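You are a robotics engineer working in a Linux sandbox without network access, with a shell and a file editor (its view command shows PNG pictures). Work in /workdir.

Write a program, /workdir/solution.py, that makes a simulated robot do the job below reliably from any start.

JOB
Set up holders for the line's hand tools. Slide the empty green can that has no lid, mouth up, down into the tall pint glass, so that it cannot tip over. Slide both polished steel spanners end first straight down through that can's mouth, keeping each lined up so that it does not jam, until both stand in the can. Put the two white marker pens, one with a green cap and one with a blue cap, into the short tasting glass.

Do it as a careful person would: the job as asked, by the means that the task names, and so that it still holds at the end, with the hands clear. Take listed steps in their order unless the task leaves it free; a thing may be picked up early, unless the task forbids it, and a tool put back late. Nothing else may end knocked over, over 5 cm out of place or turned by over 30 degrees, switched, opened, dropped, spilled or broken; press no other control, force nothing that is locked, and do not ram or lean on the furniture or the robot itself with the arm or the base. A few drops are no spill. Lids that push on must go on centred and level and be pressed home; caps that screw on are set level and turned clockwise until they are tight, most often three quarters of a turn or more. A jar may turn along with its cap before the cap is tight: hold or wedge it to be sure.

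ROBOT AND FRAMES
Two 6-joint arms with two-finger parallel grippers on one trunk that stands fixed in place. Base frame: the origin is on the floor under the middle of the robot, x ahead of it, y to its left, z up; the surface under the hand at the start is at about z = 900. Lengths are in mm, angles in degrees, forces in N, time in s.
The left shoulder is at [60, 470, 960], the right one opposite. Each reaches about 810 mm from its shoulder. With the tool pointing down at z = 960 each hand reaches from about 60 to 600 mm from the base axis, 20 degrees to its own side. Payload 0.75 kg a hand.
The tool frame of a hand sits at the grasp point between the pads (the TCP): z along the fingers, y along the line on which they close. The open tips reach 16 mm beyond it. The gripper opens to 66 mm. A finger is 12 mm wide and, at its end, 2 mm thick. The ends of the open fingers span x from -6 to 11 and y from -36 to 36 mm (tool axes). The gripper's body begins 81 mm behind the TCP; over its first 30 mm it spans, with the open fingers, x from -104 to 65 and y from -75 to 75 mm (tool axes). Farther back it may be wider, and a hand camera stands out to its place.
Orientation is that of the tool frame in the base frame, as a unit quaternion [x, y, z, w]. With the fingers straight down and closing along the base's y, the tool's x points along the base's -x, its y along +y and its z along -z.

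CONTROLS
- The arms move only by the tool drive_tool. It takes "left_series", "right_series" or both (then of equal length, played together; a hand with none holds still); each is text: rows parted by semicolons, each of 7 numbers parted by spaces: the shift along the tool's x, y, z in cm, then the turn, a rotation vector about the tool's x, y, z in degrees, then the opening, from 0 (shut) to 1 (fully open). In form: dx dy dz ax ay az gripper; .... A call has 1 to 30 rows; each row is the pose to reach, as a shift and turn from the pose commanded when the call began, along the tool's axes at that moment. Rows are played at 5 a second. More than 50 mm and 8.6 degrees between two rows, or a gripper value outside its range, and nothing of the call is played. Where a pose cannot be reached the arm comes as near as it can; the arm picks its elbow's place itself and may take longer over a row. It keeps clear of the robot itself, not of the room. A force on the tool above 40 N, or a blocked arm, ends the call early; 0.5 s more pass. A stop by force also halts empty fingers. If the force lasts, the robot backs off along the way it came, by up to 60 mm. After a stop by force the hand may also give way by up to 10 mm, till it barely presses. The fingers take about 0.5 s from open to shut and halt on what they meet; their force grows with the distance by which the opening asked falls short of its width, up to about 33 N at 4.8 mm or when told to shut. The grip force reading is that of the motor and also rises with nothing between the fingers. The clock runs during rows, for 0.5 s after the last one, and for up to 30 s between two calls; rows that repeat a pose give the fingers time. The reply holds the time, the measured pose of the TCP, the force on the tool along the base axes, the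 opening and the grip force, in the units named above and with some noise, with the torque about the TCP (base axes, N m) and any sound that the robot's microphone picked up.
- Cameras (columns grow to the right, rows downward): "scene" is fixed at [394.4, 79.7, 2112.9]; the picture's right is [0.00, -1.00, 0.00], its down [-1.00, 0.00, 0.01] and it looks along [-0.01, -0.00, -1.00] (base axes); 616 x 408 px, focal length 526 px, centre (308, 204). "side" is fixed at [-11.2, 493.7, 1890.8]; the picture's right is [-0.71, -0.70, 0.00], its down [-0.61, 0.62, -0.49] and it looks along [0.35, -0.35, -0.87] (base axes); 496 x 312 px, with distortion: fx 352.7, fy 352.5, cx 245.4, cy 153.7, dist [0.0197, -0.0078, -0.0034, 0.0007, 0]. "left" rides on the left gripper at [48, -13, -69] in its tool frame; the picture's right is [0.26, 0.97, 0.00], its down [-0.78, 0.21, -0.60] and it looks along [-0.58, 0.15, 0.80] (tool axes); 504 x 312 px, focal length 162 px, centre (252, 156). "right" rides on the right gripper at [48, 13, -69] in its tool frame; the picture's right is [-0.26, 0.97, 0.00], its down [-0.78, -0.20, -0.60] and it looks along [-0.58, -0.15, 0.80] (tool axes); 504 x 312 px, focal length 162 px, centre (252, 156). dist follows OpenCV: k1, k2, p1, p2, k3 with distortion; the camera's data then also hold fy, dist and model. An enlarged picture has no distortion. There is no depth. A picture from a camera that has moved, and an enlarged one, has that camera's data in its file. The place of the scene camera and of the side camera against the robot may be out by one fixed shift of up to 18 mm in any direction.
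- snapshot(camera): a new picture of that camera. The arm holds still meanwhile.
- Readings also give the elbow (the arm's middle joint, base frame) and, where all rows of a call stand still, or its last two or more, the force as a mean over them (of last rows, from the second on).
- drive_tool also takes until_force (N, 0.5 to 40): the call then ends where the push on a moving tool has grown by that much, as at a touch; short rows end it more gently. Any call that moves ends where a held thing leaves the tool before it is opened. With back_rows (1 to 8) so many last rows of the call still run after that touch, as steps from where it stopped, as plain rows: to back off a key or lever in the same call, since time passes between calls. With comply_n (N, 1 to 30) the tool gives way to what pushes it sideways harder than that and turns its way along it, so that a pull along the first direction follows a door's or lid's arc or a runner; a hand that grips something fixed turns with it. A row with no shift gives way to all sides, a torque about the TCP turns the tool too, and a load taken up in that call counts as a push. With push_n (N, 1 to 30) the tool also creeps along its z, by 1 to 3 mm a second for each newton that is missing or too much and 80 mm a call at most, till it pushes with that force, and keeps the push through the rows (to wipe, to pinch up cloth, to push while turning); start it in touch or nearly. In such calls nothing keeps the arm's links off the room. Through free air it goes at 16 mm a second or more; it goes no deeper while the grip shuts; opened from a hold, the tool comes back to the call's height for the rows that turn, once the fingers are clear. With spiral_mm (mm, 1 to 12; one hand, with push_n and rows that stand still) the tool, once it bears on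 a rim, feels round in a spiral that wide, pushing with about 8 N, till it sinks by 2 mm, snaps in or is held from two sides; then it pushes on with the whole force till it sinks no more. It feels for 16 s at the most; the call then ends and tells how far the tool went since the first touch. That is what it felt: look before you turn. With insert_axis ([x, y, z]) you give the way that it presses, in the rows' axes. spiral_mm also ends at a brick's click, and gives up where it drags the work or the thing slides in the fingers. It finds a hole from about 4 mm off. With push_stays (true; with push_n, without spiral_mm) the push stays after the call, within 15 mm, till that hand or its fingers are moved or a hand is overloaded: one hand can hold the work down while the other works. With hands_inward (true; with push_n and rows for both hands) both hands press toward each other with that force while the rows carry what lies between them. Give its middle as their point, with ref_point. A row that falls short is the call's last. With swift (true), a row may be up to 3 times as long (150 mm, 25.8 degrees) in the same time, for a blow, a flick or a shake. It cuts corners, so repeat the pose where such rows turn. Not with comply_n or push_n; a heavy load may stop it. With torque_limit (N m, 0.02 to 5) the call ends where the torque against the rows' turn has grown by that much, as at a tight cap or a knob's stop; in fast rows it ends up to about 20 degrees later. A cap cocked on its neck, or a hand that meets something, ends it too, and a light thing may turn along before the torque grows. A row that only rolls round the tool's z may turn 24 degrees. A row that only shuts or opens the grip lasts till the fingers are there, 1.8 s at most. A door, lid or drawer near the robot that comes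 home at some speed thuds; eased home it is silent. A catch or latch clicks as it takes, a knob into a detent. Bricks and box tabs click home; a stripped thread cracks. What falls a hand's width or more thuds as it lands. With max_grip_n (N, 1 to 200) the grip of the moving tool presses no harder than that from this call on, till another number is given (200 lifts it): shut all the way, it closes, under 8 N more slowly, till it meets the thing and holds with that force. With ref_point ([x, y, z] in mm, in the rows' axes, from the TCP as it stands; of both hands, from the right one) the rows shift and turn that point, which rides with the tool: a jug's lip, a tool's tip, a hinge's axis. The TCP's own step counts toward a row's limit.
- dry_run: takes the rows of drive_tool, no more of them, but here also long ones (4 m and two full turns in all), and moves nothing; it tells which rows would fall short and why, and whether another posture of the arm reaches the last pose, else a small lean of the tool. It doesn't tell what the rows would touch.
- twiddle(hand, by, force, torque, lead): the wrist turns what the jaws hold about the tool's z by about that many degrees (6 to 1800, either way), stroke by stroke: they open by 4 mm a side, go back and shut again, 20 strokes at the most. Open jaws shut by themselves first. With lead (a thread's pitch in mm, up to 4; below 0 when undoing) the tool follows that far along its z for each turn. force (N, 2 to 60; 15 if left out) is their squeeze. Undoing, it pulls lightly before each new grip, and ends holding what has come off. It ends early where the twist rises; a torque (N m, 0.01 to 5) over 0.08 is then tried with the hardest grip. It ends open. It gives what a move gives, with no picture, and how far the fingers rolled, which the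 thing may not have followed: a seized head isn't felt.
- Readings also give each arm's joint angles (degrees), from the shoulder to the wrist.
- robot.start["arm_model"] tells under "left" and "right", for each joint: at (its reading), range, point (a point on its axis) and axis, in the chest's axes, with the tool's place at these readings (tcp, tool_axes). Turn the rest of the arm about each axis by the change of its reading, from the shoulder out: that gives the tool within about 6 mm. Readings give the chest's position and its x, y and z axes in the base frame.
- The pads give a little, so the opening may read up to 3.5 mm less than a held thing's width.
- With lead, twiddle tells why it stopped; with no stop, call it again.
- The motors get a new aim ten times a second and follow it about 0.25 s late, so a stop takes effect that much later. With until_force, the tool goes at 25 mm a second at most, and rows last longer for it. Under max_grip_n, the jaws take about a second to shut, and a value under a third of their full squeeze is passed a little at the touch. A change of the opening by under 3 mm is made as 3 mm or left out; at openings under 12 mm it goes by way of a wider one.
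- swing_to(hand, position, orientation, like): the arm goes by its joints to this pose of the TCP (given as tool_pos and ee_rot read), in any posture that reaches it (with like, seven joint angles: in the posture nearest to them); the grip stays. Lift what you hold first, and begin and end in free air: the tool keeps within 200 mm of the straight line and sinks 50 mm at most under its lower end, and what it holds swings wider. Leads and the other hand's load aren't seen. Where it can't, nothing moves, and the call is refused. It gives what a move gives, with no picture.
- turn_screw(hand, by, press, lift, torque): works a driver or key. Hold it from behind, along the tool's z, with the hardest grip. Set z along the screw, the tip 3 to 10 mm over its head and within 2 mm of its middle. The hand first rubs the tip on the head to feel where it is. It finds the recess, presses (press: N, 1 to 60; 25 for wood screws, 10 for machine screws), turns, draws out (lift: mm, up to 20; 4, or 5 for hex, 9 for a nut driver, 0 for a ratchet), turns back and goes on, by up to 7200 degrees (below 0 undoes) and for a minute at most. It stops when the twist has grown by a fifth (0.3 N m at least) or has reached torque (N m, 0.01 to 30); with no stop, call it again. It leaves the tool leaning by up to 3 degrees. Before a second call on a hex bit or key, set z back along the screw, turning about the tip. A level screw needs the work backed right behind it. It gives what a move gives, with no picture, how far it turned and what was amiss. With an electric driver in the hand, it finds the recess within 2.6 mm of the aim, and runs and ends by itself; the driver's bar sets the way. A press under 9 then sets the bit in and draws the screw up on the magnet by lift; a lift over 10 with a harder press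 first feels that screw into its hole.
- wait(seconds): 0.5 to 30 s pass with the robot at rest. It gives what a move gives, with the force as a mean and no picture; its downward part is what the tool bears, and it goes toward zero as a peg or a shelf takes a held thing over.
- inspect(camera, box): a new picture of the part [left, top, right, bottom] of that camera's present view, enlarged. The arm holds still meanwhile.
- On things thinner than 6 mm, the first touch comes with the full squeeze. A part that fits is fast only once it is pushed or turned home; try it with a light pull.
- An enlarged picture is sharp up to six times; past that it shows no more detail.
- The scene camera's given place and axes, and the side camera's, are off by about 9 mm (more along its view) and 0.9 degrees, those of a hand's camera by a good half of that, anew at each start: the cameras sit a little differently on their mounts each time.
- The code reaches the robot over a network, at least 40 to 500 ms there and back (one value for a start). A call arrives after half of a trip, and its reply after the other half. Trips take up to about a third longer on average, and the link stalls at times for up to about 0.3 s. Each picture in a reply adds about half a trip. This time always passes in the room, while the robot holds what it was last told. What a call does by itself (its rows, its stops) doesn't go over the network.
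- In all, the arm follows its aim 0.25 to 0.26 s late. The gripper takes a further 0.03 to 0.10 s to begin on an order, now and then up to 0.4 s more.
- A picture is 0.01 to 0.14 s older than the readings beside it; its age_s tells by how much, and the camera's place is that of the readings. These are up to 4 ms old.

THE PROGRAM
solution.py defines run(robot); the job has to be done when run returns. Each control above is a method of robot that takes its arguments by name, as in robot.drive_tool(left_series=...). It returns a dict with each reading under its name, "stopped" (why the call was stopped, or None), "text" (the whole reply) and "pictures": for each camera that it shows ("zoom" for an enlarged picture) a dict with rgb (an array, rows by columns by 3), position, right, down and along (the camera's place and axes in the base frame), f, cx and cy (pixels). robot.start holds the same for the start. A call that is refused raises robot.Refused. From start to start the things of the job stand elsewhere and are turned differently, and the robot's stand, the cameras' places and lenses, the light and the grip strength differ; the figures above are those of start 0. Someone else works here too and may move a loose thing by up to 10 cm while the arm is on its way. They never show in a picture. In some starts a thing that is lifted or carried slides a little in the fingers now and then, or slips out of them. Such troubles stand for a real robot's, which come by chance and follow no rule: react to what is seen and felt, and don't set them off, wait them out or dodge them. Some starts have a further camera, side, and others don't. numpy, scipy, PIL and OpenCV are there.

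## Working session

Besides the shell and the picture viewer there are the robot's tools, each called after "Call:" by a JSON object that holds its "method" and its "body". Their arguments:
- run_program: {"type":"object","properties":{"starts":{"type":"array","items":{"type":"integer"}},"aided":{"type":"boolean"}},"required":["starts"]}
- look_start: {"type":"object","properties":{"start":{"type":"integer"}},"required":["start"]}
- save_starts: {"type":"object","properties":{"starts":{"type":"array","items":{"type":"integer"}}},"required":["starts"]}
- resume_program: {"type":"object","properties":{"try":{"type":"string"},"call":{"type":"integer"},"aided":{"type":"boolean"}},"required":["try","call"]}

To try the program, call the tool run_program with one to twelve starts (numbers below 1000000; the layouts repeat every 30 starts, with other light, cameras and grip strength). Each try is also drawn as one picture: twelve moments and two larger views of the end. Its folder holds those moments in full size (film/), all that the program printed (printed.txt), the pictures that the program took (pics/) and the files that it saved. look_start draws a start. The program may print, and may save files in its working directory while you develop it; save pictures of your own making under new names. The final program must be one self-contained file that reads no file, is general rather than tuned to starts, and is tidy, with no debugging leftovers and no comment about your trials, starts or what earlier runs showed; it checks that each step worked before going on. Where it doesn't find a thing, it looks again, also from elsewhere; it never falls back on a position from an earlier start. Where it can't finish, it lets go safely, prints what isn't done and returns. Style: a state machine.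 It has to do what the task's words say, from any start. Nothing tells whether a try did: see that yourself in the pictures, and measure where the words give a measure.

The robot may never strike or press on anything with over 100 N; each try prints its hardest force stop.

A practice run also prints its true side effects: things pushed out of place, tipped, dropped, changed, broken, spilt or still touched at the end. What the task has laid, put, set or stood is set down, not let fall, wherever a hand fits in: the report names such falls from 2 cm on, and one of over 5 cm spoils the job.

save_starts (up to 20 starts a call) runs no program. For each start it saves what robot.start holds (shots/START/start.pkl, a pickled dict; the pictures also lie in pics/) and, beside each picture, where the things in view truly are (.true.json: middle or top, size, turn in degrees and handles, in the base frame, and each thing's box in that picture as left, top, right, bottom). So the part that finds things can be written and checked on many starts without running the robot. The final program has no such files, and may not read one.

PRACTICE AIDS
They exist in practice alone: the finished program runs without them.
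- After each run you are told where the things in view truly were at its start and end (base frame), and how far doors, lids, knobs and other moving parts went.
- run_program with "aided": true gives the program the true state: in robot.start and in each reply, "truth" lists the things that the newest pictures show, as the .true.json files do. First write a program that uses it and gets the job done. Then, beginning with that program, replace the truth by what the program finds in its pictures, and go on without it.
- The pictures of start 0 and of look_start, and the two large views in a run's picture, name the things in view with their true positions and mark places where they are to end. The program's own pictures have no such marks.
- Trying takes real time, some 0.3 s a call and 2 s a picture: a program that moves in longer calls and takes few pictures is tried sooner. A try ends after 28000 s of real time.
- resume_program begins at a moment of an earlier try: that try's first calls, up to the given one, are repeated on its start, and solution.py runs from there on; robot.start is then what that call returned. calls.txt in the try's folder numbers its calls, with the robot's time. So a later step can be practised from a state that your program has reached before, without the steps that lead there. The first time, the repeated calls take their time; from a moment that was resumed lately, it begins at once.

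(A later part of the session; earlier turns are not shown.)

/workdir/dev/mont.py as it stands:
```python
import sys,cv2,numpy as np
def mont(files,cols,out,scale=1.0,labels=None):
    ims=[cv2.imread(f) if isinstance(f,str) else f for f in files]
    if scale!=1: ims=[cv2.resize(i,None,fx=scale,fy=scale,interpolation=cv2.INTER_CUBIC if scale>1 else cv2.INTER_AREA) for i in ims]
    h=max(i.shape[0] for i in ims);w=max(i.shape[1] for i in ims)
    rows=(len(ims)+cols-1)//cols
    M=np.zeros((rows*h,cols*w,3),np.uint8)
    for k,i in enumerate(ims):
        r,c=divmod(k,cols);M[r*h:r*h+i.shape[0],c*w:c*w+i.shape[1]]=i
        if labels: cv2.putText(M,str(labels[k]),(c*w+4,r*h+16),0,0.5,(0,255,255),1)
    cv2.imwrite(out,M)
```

View /workdir/view/a.png

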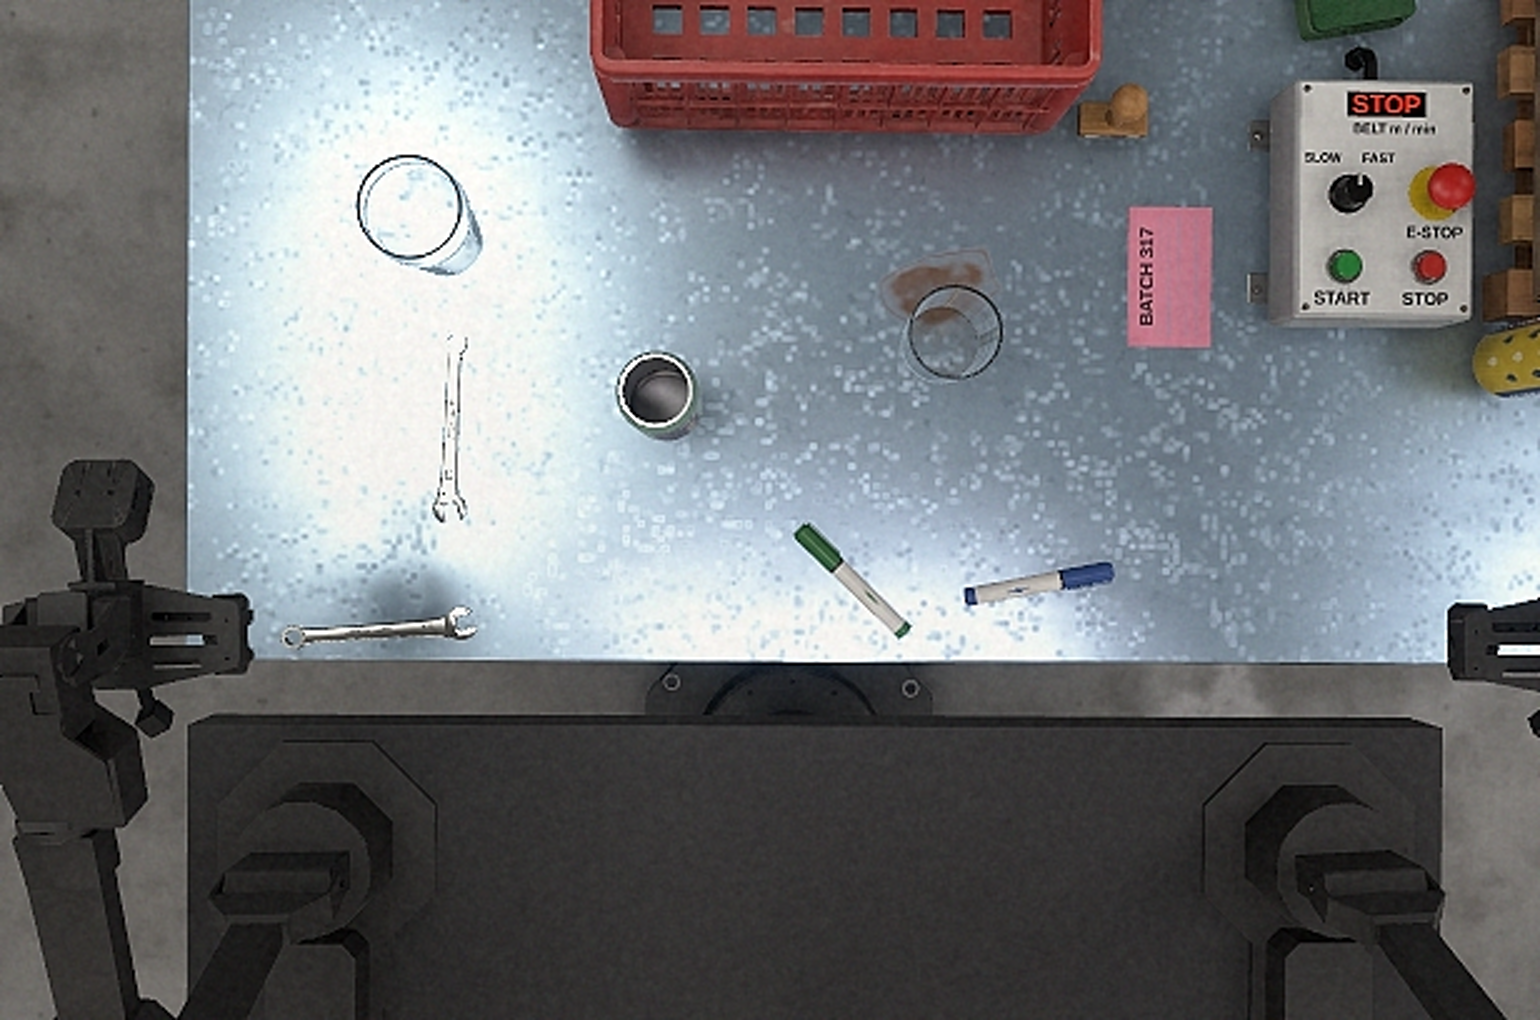

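View /workdir/view/sc0.png

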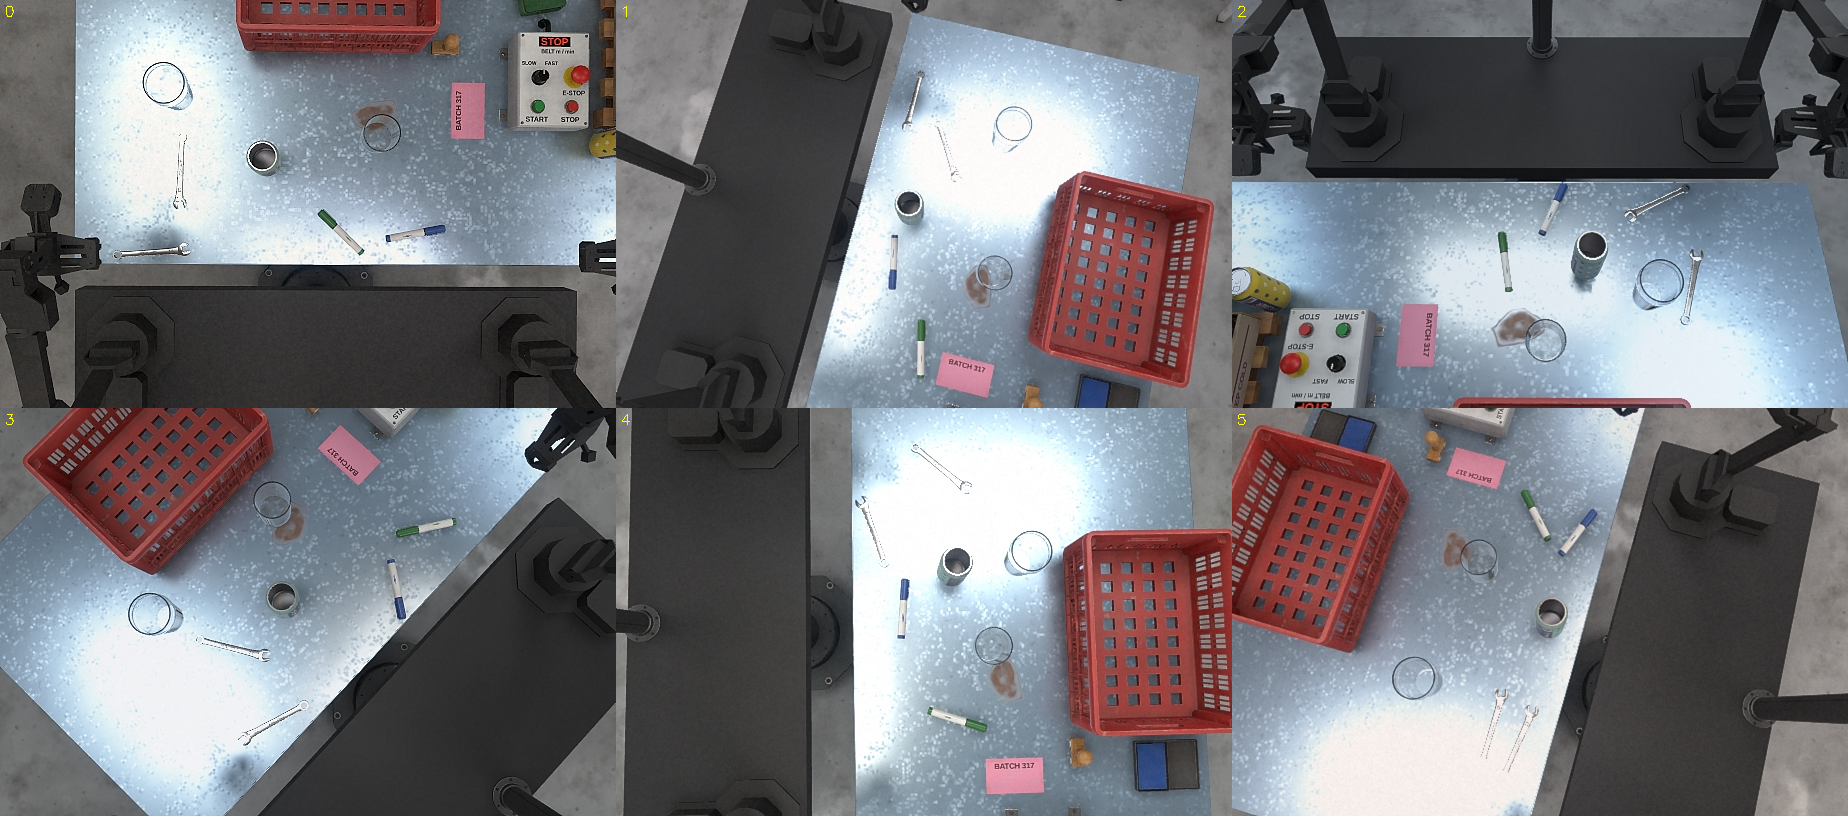

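View /workdir/view/sc1.png

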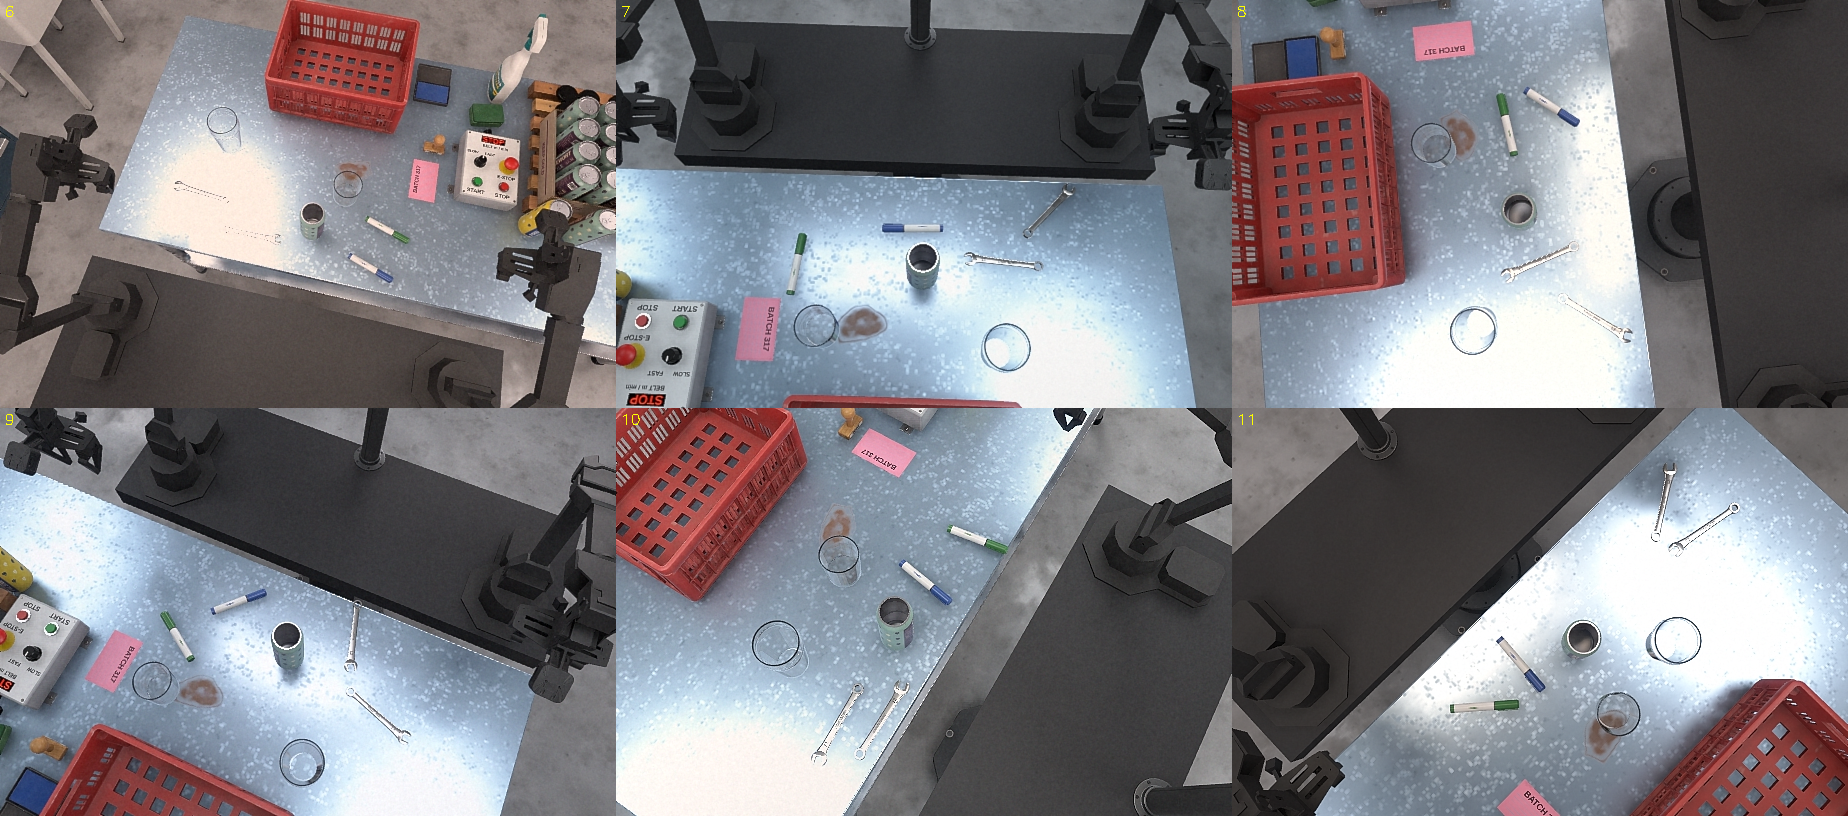

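View /workdir/view/sc2.png

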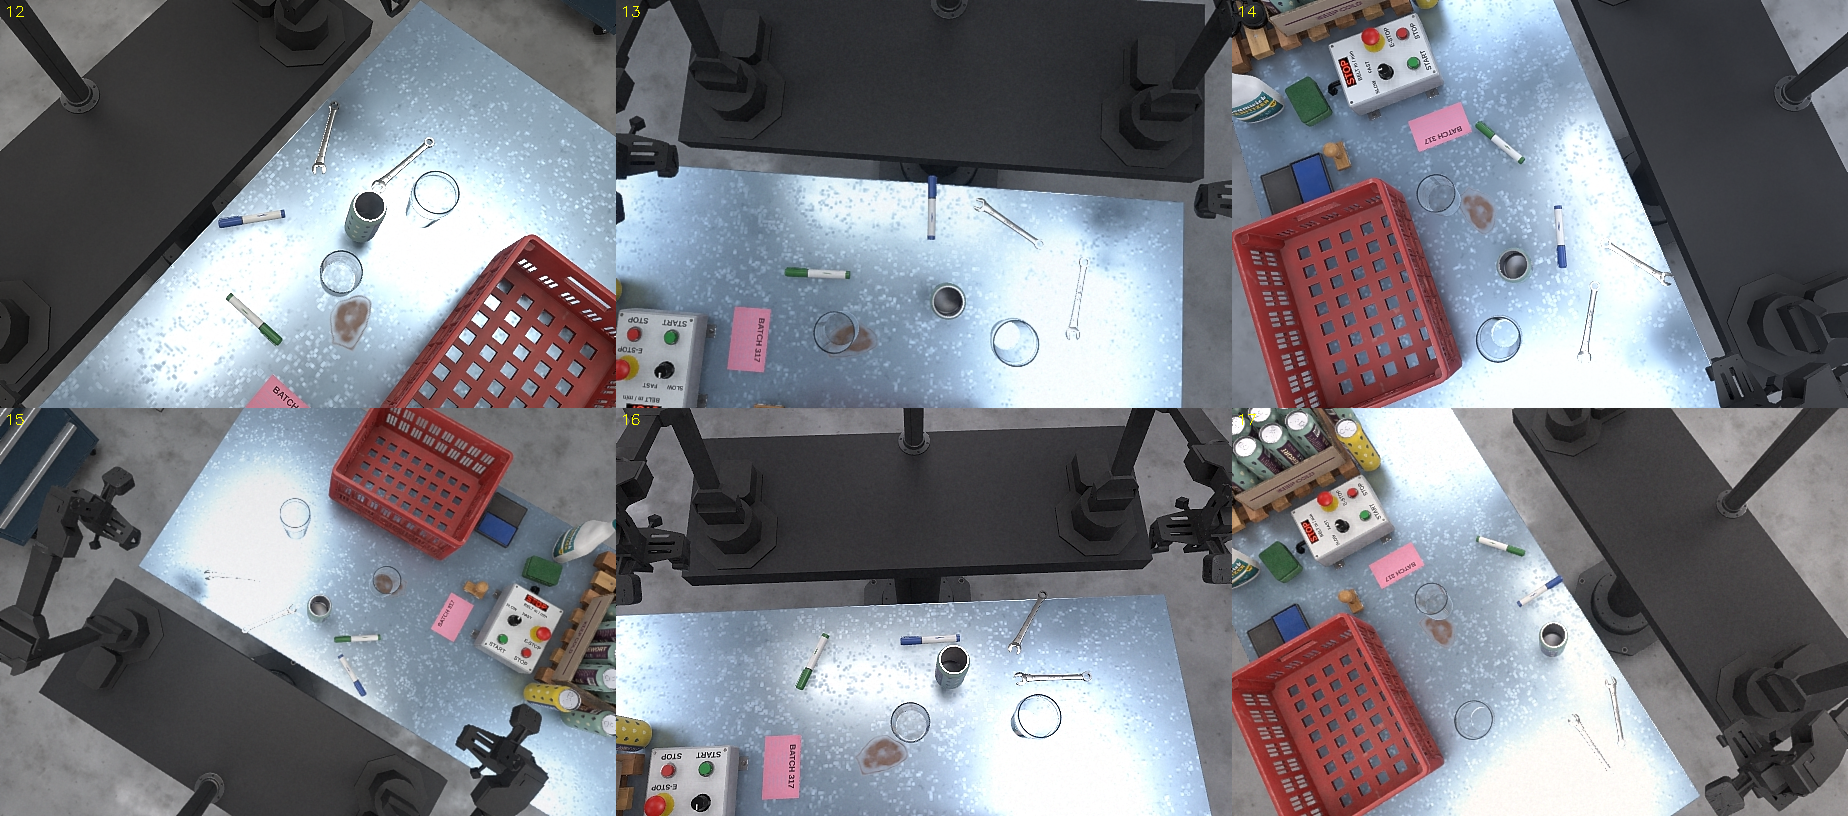

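View /workdir/view/sc3.png

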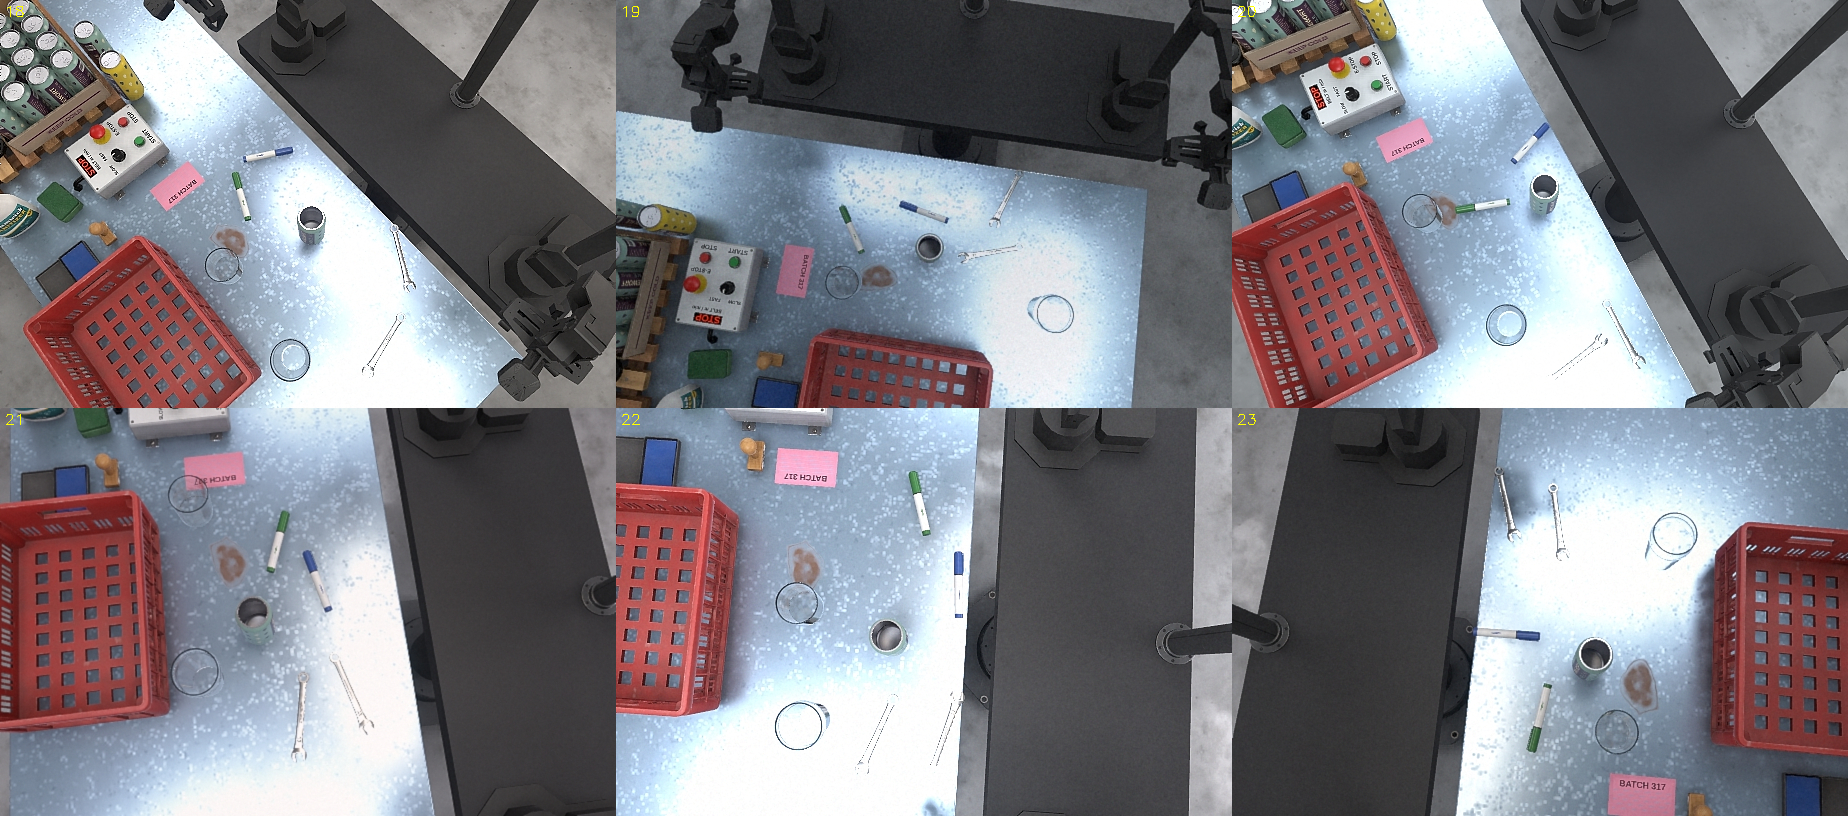

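View /workdir/view/sc4.png

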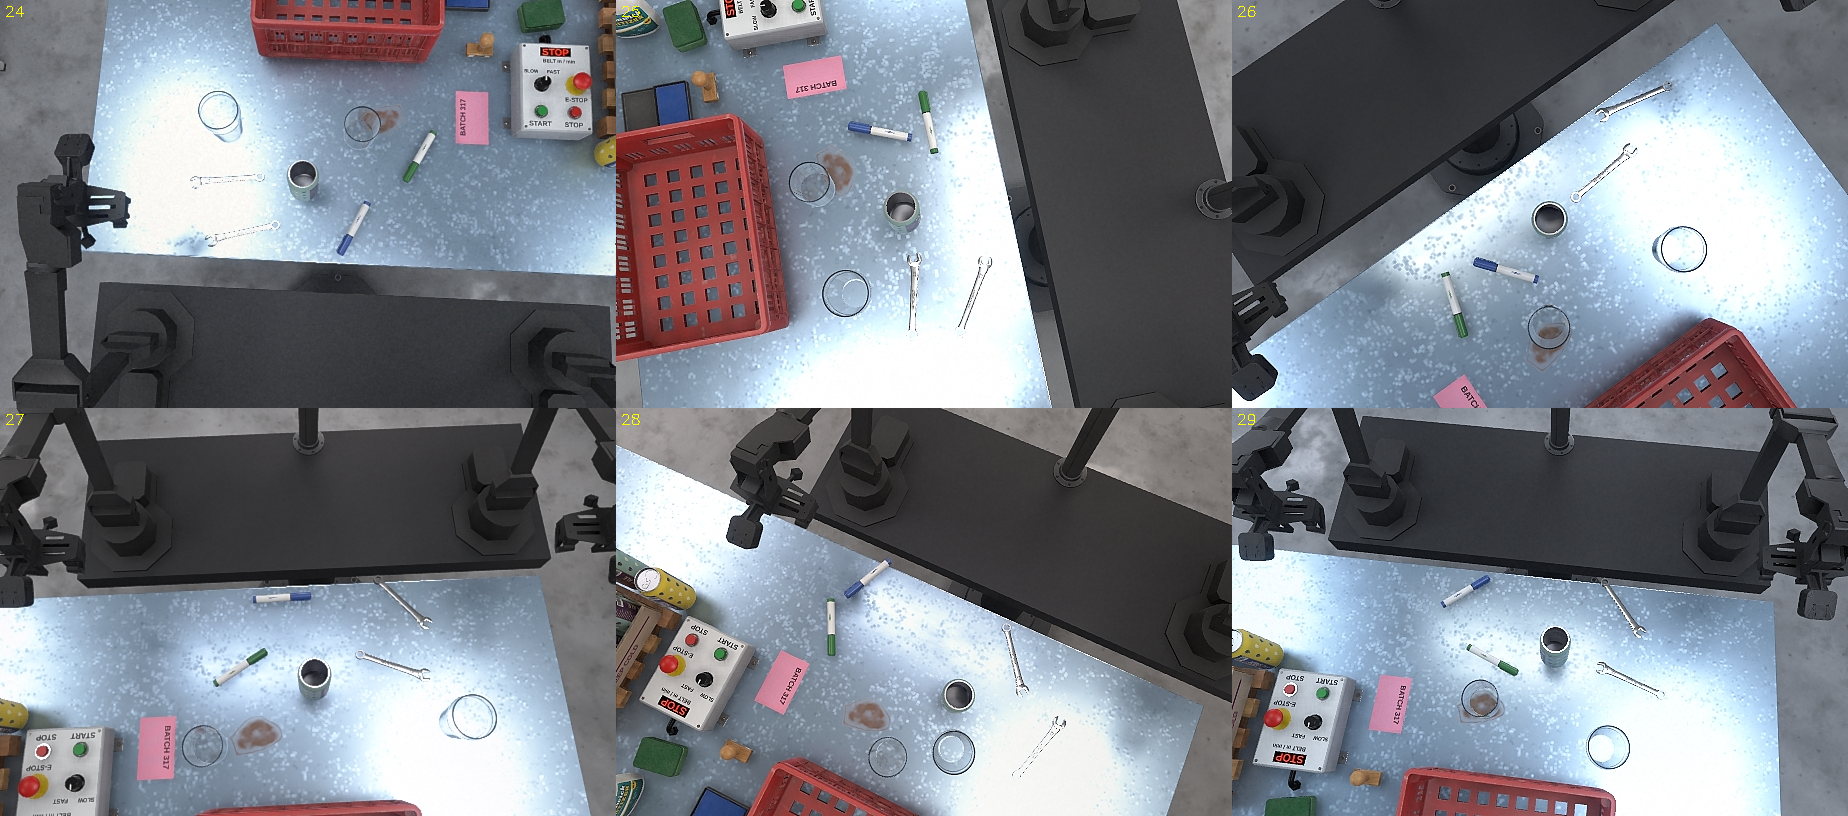

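```bash
cd /workdir && cat > solution.py <<'E'
import numpy as np, time, os, sys
from scipy.spatial.transform import Rotation as Rot
def show(tag, r):
    print('==',tag, 'stopped', r['stopped'], 'pics', {k:(v['rgb'].shape, v.get('f')) for k,v in r['pictures'].items()}, [k for k in r if k not in('text',)][-6:])
def proj(p, X):
    d=np.array(X)-p['position']
    return p['cx']+p['f']*d@p['right']/(d@p['along']), p['cy']+p['f']*d@p['down']/(d@p['along'])
def run(robot):
    print(os.getcwd(), os.listdir('.'), dir(robot))
    T={t['name']:t for t in robot.start['truth']} if isinstance(robot.start['truth'],list) else robot.start['truth']
    print(T.keys())
    sc=robot.start['pictures']['scene']
    for n in ['open can','sample glass','spanner','rail spanner','tasting glass','marker pen']:
        u,v=proj(sc,T[n]['centre'])
        t=time.time()
        r=robot.inspect(camera='scene',box=[int(u-51),int(v-34),int(u+51),int(v+34)])
        show(n,r); print(time.time()-t)
    print(r['text'])
    print({k:v for k,v in r['pictures']['zoom'].items() if k!='rgb'})
    t=time.time()
    r=robot.drive_tool(left_series='0 0 0 0 0 0 1; -2 -2 0 0 0 0 1')
    show('drive',r); print(r['text']); print(time.time()-t)
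    r=robot.dry_run(left_series='-60 0 0 0 0 0 1'); print(r)
    t=time.time()
    r=robot.swing_to(hand='left',position=[400,230,1080],orientation=[0,1,0,0])
    show('swing',r); print(r['text']); print(time.time()-t)
    r=robot.snapshot(camera='left'); show('snap',r); print(r['text'])
    r=robot.inspect(camera='left',box=[0,0,504,312]); show('z',r)
    r=robot.inspect(camera='left',box=[0,0,252,312]); show('z',r)
    r=robot.wait(seconds=1); print(r['text'])
    r=robot.inspect(camera='side',box=[100,50,300,250]); show('z',r)
E
```

```text
(no output)
```

Call:
{"method": "run_program", "body": {"starts": [0], "aided": true}}

```text
start 0: the program ran to its end; ended at 11 s after 14 calls; force stops 0; side effects: none; picture: runs/003_start0/film.png
truly, at the start (base frame, mm): open can middle [479.0, 148.0, 977.0], turned 120.0 degrees; sample glass middle [623.0, 344.0, 975.0], turned -19.0 degrees; spanner middle [457.0, 340.0, 904.0], turned 178.0 degrees; rail spanner middle [274.0, 404.0, 904.0], turned -85.0 degrees; marker pen middle [322.0, -22.0, 909.0], turned 46.0 degrees; tasting glass middle [536.0, -100.0, 946.0], turned -37.0 degrees; marker pen middle [318.0, -191.0, 909.0], turned -79.0 degrees; can tab middle [535.0, -619.0, 1054.0], turned to -0.0 degrees (shut 0.0, open 85.0); pilsner can middle [524.0, -620.0, 978.0], turned -85.0 degrees; green start button middle [600.0, -443.0, 967.0], slid to -0.0 (shut 0.0, open 5.0); red stop button middle [600.0, -517.0, 967.0], slid to -0.0 (shut 0.0, open 5.0); dark ale can middle [612.0, -661.0, 1023.0], turned 28.0 degrees; dark ale can middle [524.0, -740.0, 978.0], turned -50.0 degrees; emergency stop middle [665.0, -524.0, 985.0], slid to 0.0 (shut 0.0, open 7.0); speed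 dial middle [663.0, -446.0, 971.0], turned to 0.0 degrees (shut -60.0, open 60.0); dark ale can middle [612.0, -728.0, 1023.0], turned -3.0 degrees
truly, at the end (base frame, mm): open can middle [479.0, 148.0, 977.0], turned 120.0 degrees; sample glass middle [623.0, 344.0, 975.0], turned -19.0 degrees; spanner middle [457.0, 340.0, 904.0], turned 178.0 degrees; rail spanner middle [274.0, 404.0, 904.0], turned -85.0 degrees; marker pen middle [322.0, -22.0, 909.0], turned 46.0 degrees; tasting glass middle [536.0, -100.0, 946.0], turned -37.0 degrees; marker pen middle [318.0, -191.0, 909.0], turned -79.0 degrees; can tab middle [535.0, -619.0, 1054.0], turned to -0.0 degrees (shut 0.0, open 85.0); pilsner can middle [524.0, -620.0, 978.0], turned -85.0 degrees; green start button middle [600.0, -443.0, 967.0], slid to -0.0 (shut 0.0, open 5.0); red stop button middle [600.0, -517.0, 967.0], slid to -0.0 (shut 0.0, open 5.0); dark ale can middle [612.0, -661.0, 1023.0], turned 28.0 degrees; dark ale can middle [524.0, -740.0, 978.0], turned -50.0 degrees; emergency stop middle [665.0, -524.0, 985.0], slid to 0.0 (shut 0.0, open 7.0); speed dial middle [663.0, -446.0, 971.0], turned to 0.0 degrees (shut -60.0, open 60.0); dark ale can middle [612.0, -728.0, 1023.0], turned -3.0 degrees
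truly, parts that move: can tab turns from 0 (shut) to 85 (open) degrees: -0 at the start, -0 to -0 on the way, -0 at the end; green start button slides from 0 (shut) to 5 (open) mm: -0 at the start, -0 to -0 on the way, -0 at the end; red stop button slides from 0 (shut) to 5 (open) mm: -0 at the start, -0 to -0 on the way, -0 at the end; emergency stop slides from 0 (shut) to 7 (open) mm: 0 at the start, 0 to 0 on the way, 0 at the end; speed dial turns from -60 (shut) to 60 (open) degrees: 0 at the start, 0 to 0 on the way, 0 at the end
}, {'name': 'speed dial', 'centre': [663.0, -446.0, 971.0], 'handles': [[663.0, -446.0, 975.0]], 'moves': 'turns', 'axis': [0.0, 0.0, -1.0], 'pivot': [663.0, -446.0, 961.0], 'now': 0.0, 'shut_open': [-60.0, 60.0]}, {'name': 'dark ale can', 'centre': [612.0, -728.0, 1023.0], 'size': [66.0, 66.0, 157.0], 'yaw': -3.0, 'tilt': 0, 'foot_top_z': [945.0, 1102.0]}], 'pictures': {}}
== swing stopped None pics {} ['right_joint angles', 'right_elbow', 'chest position', 'chest axes', 'truth', 'pictures']
clock: 6.5
left_tool_pos: [397.8, 233.3, 1074.9]
left_ee_rot: [0.001, 1.0, 0.005, -0.009]
left_ft_force: [-14.8, 10.0, -7.4]
left_torque: [0.22, 0.35, -0.07]
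left_opening: 65.9
left_gripper_force: 0.0
left_joint angles: [35.0, 11.5, 0.0, 72.2, 0.1, 97.4, 34.8]
left_elbow: [156.9, 402.0, 1242.2]
right_tool_pos: [300.6, -470.2, 1158.0]
right_ee_rot: [0.003, 1.0, 0.002, -0.003]
right_ft_force: [-0.3, 0.1, -0.1]
right_torque: [-0.04, -0.19, -0.03]
right_opening: 65.9
right_gripper_force: 0.2
right_joint angles: [-0.1, -19.2, 0.0, 90.8, 0.2, 108.9, 0.2]
right_elbow: [17.0, -470.1, 1262.9]
chest position: [0.2, 0.1, 959.8]
chest axes: [[1.0, -0.0001, 0.0], [0.0001, 1.0, 0.0], [0.0, 0.0, 1.0]]
1.1411287784576416
== snap stopped None pics {'left': ((312, 504, 3), 162.0)} ['stopped', 'taken', 'truth', 'pictures']
taken
== z stopped None pics {'zoom': ((312, 504, 3), 162.0)} ['stopped', '1.00 times; it has an f, cx and cy of its own', 'truth', 'pictures']
== z stopped None pics {'zoom': ((312, 504, 3), 162.0)} ['stopped', '1.00 times; it has an f, cx and cy of its own', 'truth', 'pictures']
clock: 9.9
left_tool_pos: [398.5, 231.8, 1075.4]
left_ee_rot: [0.002, 1.0, 0.004, -0.007]
left_ft_force: [-11.4, 8.6, -5.3]
left_mean force: [-11.85, 9.02, -5.83]
left_torque: [0.15, 0.33, -0.05]
left_opening: 65.9
left_gripper_force: 0.0
left_joint angles: [35.1, 11.6, 0.0, 72.0, 0.1, 97.3, 34.9]
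left_elbow: [156.9, 402.0, 1242.2]
right_tool_pos: [300.5, -470.2, 1157.9]
right_ee_rot: [0.003, 1.0, 0.002, -0.004]
right_ft_force: [-0.6, 0.5, -1.0]
right_mean force: [-0.24, 0.25, -0.58]
right_torque: [-0.04, -0.12, -0.02]
right_opening: 65.9
right_gripper_force: 0.0
right_joint angles: [-0.2, -19.2, 0.0, 90.8, 0.2, 108.9, 0.2]
right_elbow: [18.1, -470.0, 1262.9]
chest position: [0.2, 0.1, 959.8]
chest axes: [[1.0, 0.0, 0.0], [0.0, 1.0, 0.0], [0.0, 0.0, 1.0]]
== z stopped None pics {'zoom': ((312, 496, 3), 550.4)} ['stopped', '1.56 times; it has an f, cx and cy of its own', 'truth', 'pictures']
```

```bash
cd /workdir && ls -R runs/003_start0 | head -60; cat runs/003_start0/calls.txt; cut -c1-420 runs/003_start0/printed.txt | head -60
```

```text
runs/003_start0:
calls.txt
film
film.png
pics
printed.txt
solution.py

runs/003_start0/film:
00_0s.png
01_0s.png
02_0s.png
03_6s.png
04_6s.png
05_6s.png
06_6s.png
07_6s.png
08_6s.png
09_11s.png
10_11s.png
11_11s.png

runs/003_start0/pics:
000_left.json
000_left.png
000_right.json
000_right.png
000_scene.json
000_scene.png
000_side.json
000_side.png
001_zoom.json
001_zoom.png
002_zoom.json
002_zoom.png
003_zoom.json
003_zoom.png
004_zoom.json
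004_zoom.png
005_zoom.json
005_zoom.png
006_zoom.json
006_zoom.png
011_left.json
011_left.png
012_zoom.json
012_zoom.png
013_zoom.json
013_zoom.png
015_zoom.json
015_zoom.png
1 0.2 s inspect
2 0.8 s inspect
3 1.3 s inspect
4 1.9 s inspect
5 2.4 s inspect
6 3.0 s inspect
7 4.4 s drive_tool
8 4.8 s dry_run
9 6.5 s swing_to
10 6.8 s snapshot
11 7.3 s inspect
12 7.9 s inspect
13 9.9 s wait
14 10.3 s inspect
/workdir/runs/003_start0 ['.link', 'solution.py', 'printed.txt', 'pics'] ['Refused', '__class__', '__delattr__', '__dict__', '__dir__', '__doc__', '__eq__', '__firstlineno__', '__format__', '__ge__', '__getattr__', '__getattribute__', '__getstate__', '__gt__', '__hash__', '__init__', '__init_subclass__', '__le__', '__lt__', '__module__', '__ne__', '__new__', '__reduce__', '__reduce_ex__', '__repr__', '__setattr__', '
dict_keys(['open can', 'sample glass', 'spanner', 'rail spanner', 'marker pen', 'tasting glass', 'can tab', 'pilsner can', 'green start button', 'red stop button', 'dark ale can', 'emergency stop', 'speed dial'])
== open can stopped None pics {'zoom': ((408, 616, 3), 3157.9)} ['stopped', '6.00 times; it has an f, cx and cy of its own', 'truth', 'pictures']
0.5553467273712158
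== sample glass stopped None pics {'zoom': ((408, 616, 3), 3157.9)} ['stopped', '6.00 times; it has an f, cx and cy of its own', 'truth', 'pictures']
0.695509672164917
== spanner stopped None pics {'zoom': ((408, 616, 3), 3157.9)} ['stopped', '6.00 times; it has an f, cx and cy of its own', 'truth', 'pictures']
0.6800003051757812
== rail spanner stopped None pics {'zoom': ((408, 616, 3), 3157.9)} ['stopped', '6.00 times; it has an f, cx and cy of its own', 'truth', 'pictures']
0.6399636268615723
== tasting glass stopped None pics {'zoom': ((408, 616, 3), 3157.9)} ['stopped', '6.00 times; it has an f, cx and cy of its own', 'truth', 'pictures']
0.6827192306518555
== marker pen stopped None pics {'zoom': ((408, 616, 3), 3157.9)} ['stopped', '6.00 times; it has an f, cx and cy of its own', 'truth', 'pictures']
0.6119828224182129
6.00 times; it has an f, cx and cy of its own
{'position': array([ 394.4,   79.7, 2112.9]), 'right': array([ 0.    , -1.    ,  0.0019]), 'down': array([-1.    ,  0.    ,  0.0094]), 'along': array([-0.0094, -0.0019, -1.    ]), 'f': 3157.9, 'cx': -394.0, 'cy': 36.0, 'age_s': 0.126}
== drive stopped None pics {} ['right_elbow', "left joints allow a turn about the tool's z of", 'chest position', 'chest axes', 'truth', 'pictures']
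clock: 4.4
left_tool_pos: [314.2, 450.0, 1158.7]
left_ee_rot: [0.001, 1.0, 0.0, -0.006]
left_ft_force: [-10.5, 1.5, -11.8]
left_torque: [0.03, 0.06, -0.05]
left_opening: 65.9
left_gripper_force: 0.0
left_joint angles: [4.5, -16.4, 0.0, 88.2, 0.1, 108.9, 4.4]
left_elbow: [33.0, 471.9, 1264.9]
right_tool_pos: [300.6, -470.1, 1158.0]
right_ee_rot: [0.003, 1.0, 0.002, -0.003]
right_ft_force: [-1.2, -0.4, -0.8]
right_torque: [-0.06, -0.24, -0.05]
right_opening: 65.9
right_gripper_force: 0.0
right_joint angles: [-0.1, -19.2, 0.0, 90.8, 0.2, 108.9, 0.2]
right_elbow: [18.0, -469.9, 1262.9]
left joints allow a turn about the tool's z of: [180.0, -170.0]
chest position: [0.2, 0.1, 959.8]
chest axes: [[1.0, 0.0, 0.0], [0.0, 1.0, 0.0], [0.0, 0.0, 1.0]]
0.9450523853302002
{'stopped': None, 'text': 'left hand would fall short: row 1 (row 1: joint 5 at its end (1 is at the shoulder); short by 407.0 mm and 0.0 degrees; no clear posture reaches the last pose from here)', 'left hand would fall short': 'row 1 (row 1: joint 5 at its end (1 is at the shoulder); short by 407.0 mm and 0.0 degrees; no clear posture reaches the last pose from here)', 'truth': [{'name': 'open can', 'centre': [479.
== swing stopped None pics {} ['right_joint angles', 'right_elbow', 'chest position', 'chest axes', 'truth', 'pictures']
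clock: 6.5
left_tool_pos: [397.8, 233.3, 1074.9]
left_ee_rot: [0.001, 1.0, 0.005, -0.009]
left_ft_force: [-14.8, 10.0, -7.4]
left_torque: [0.22, 0.35, -0.07]
left_opening: 65.9
left_gripper_force: 0.0
left_joint angles: [35.0, 11.5, 0.0, 72.2, 0.1, 97.4, 34.8]
left_elbow: [156.9, 402.0, 1242.2]
right_tool_pos: [300.6, -470.2, 1158.0]
right_ee_rot: [0.003, 1.0, 0.002, -0.003]
right_ft_force: [-0.3, 0.1, -0.1]
right_torque: [-0.04, -0.19, -0.03]
right_opening: 65.9
right_gripper_force: 0.2
right_joint angles: [-0.1, -19.2, 0.0, 90.8, 0.2, 108.9, 0.2]
right_elbow: [17.0, -470.1, 1262.9]
chest position: [0.2, 0.1, 959.8]
chest axes: [[1.0, -0.0001, 0.0], [0.0001, 1.0, 0.0], [0.0, 0.0, 1.0]]
1.1411287784576416
```

```bash
cd /workdir && python3 -c "
import sys; sys.path.insert(0,'dev')
from mont import *
p='runs/003_start0/pics/'
mont([p+f'00{i}_zoom.png' for i in range(1,7)]+[p+'011_left.png',p+'012_zoom.png',p+'015_zoom.png'],3,'view/a.png')
"
```

```text
(no output)
```

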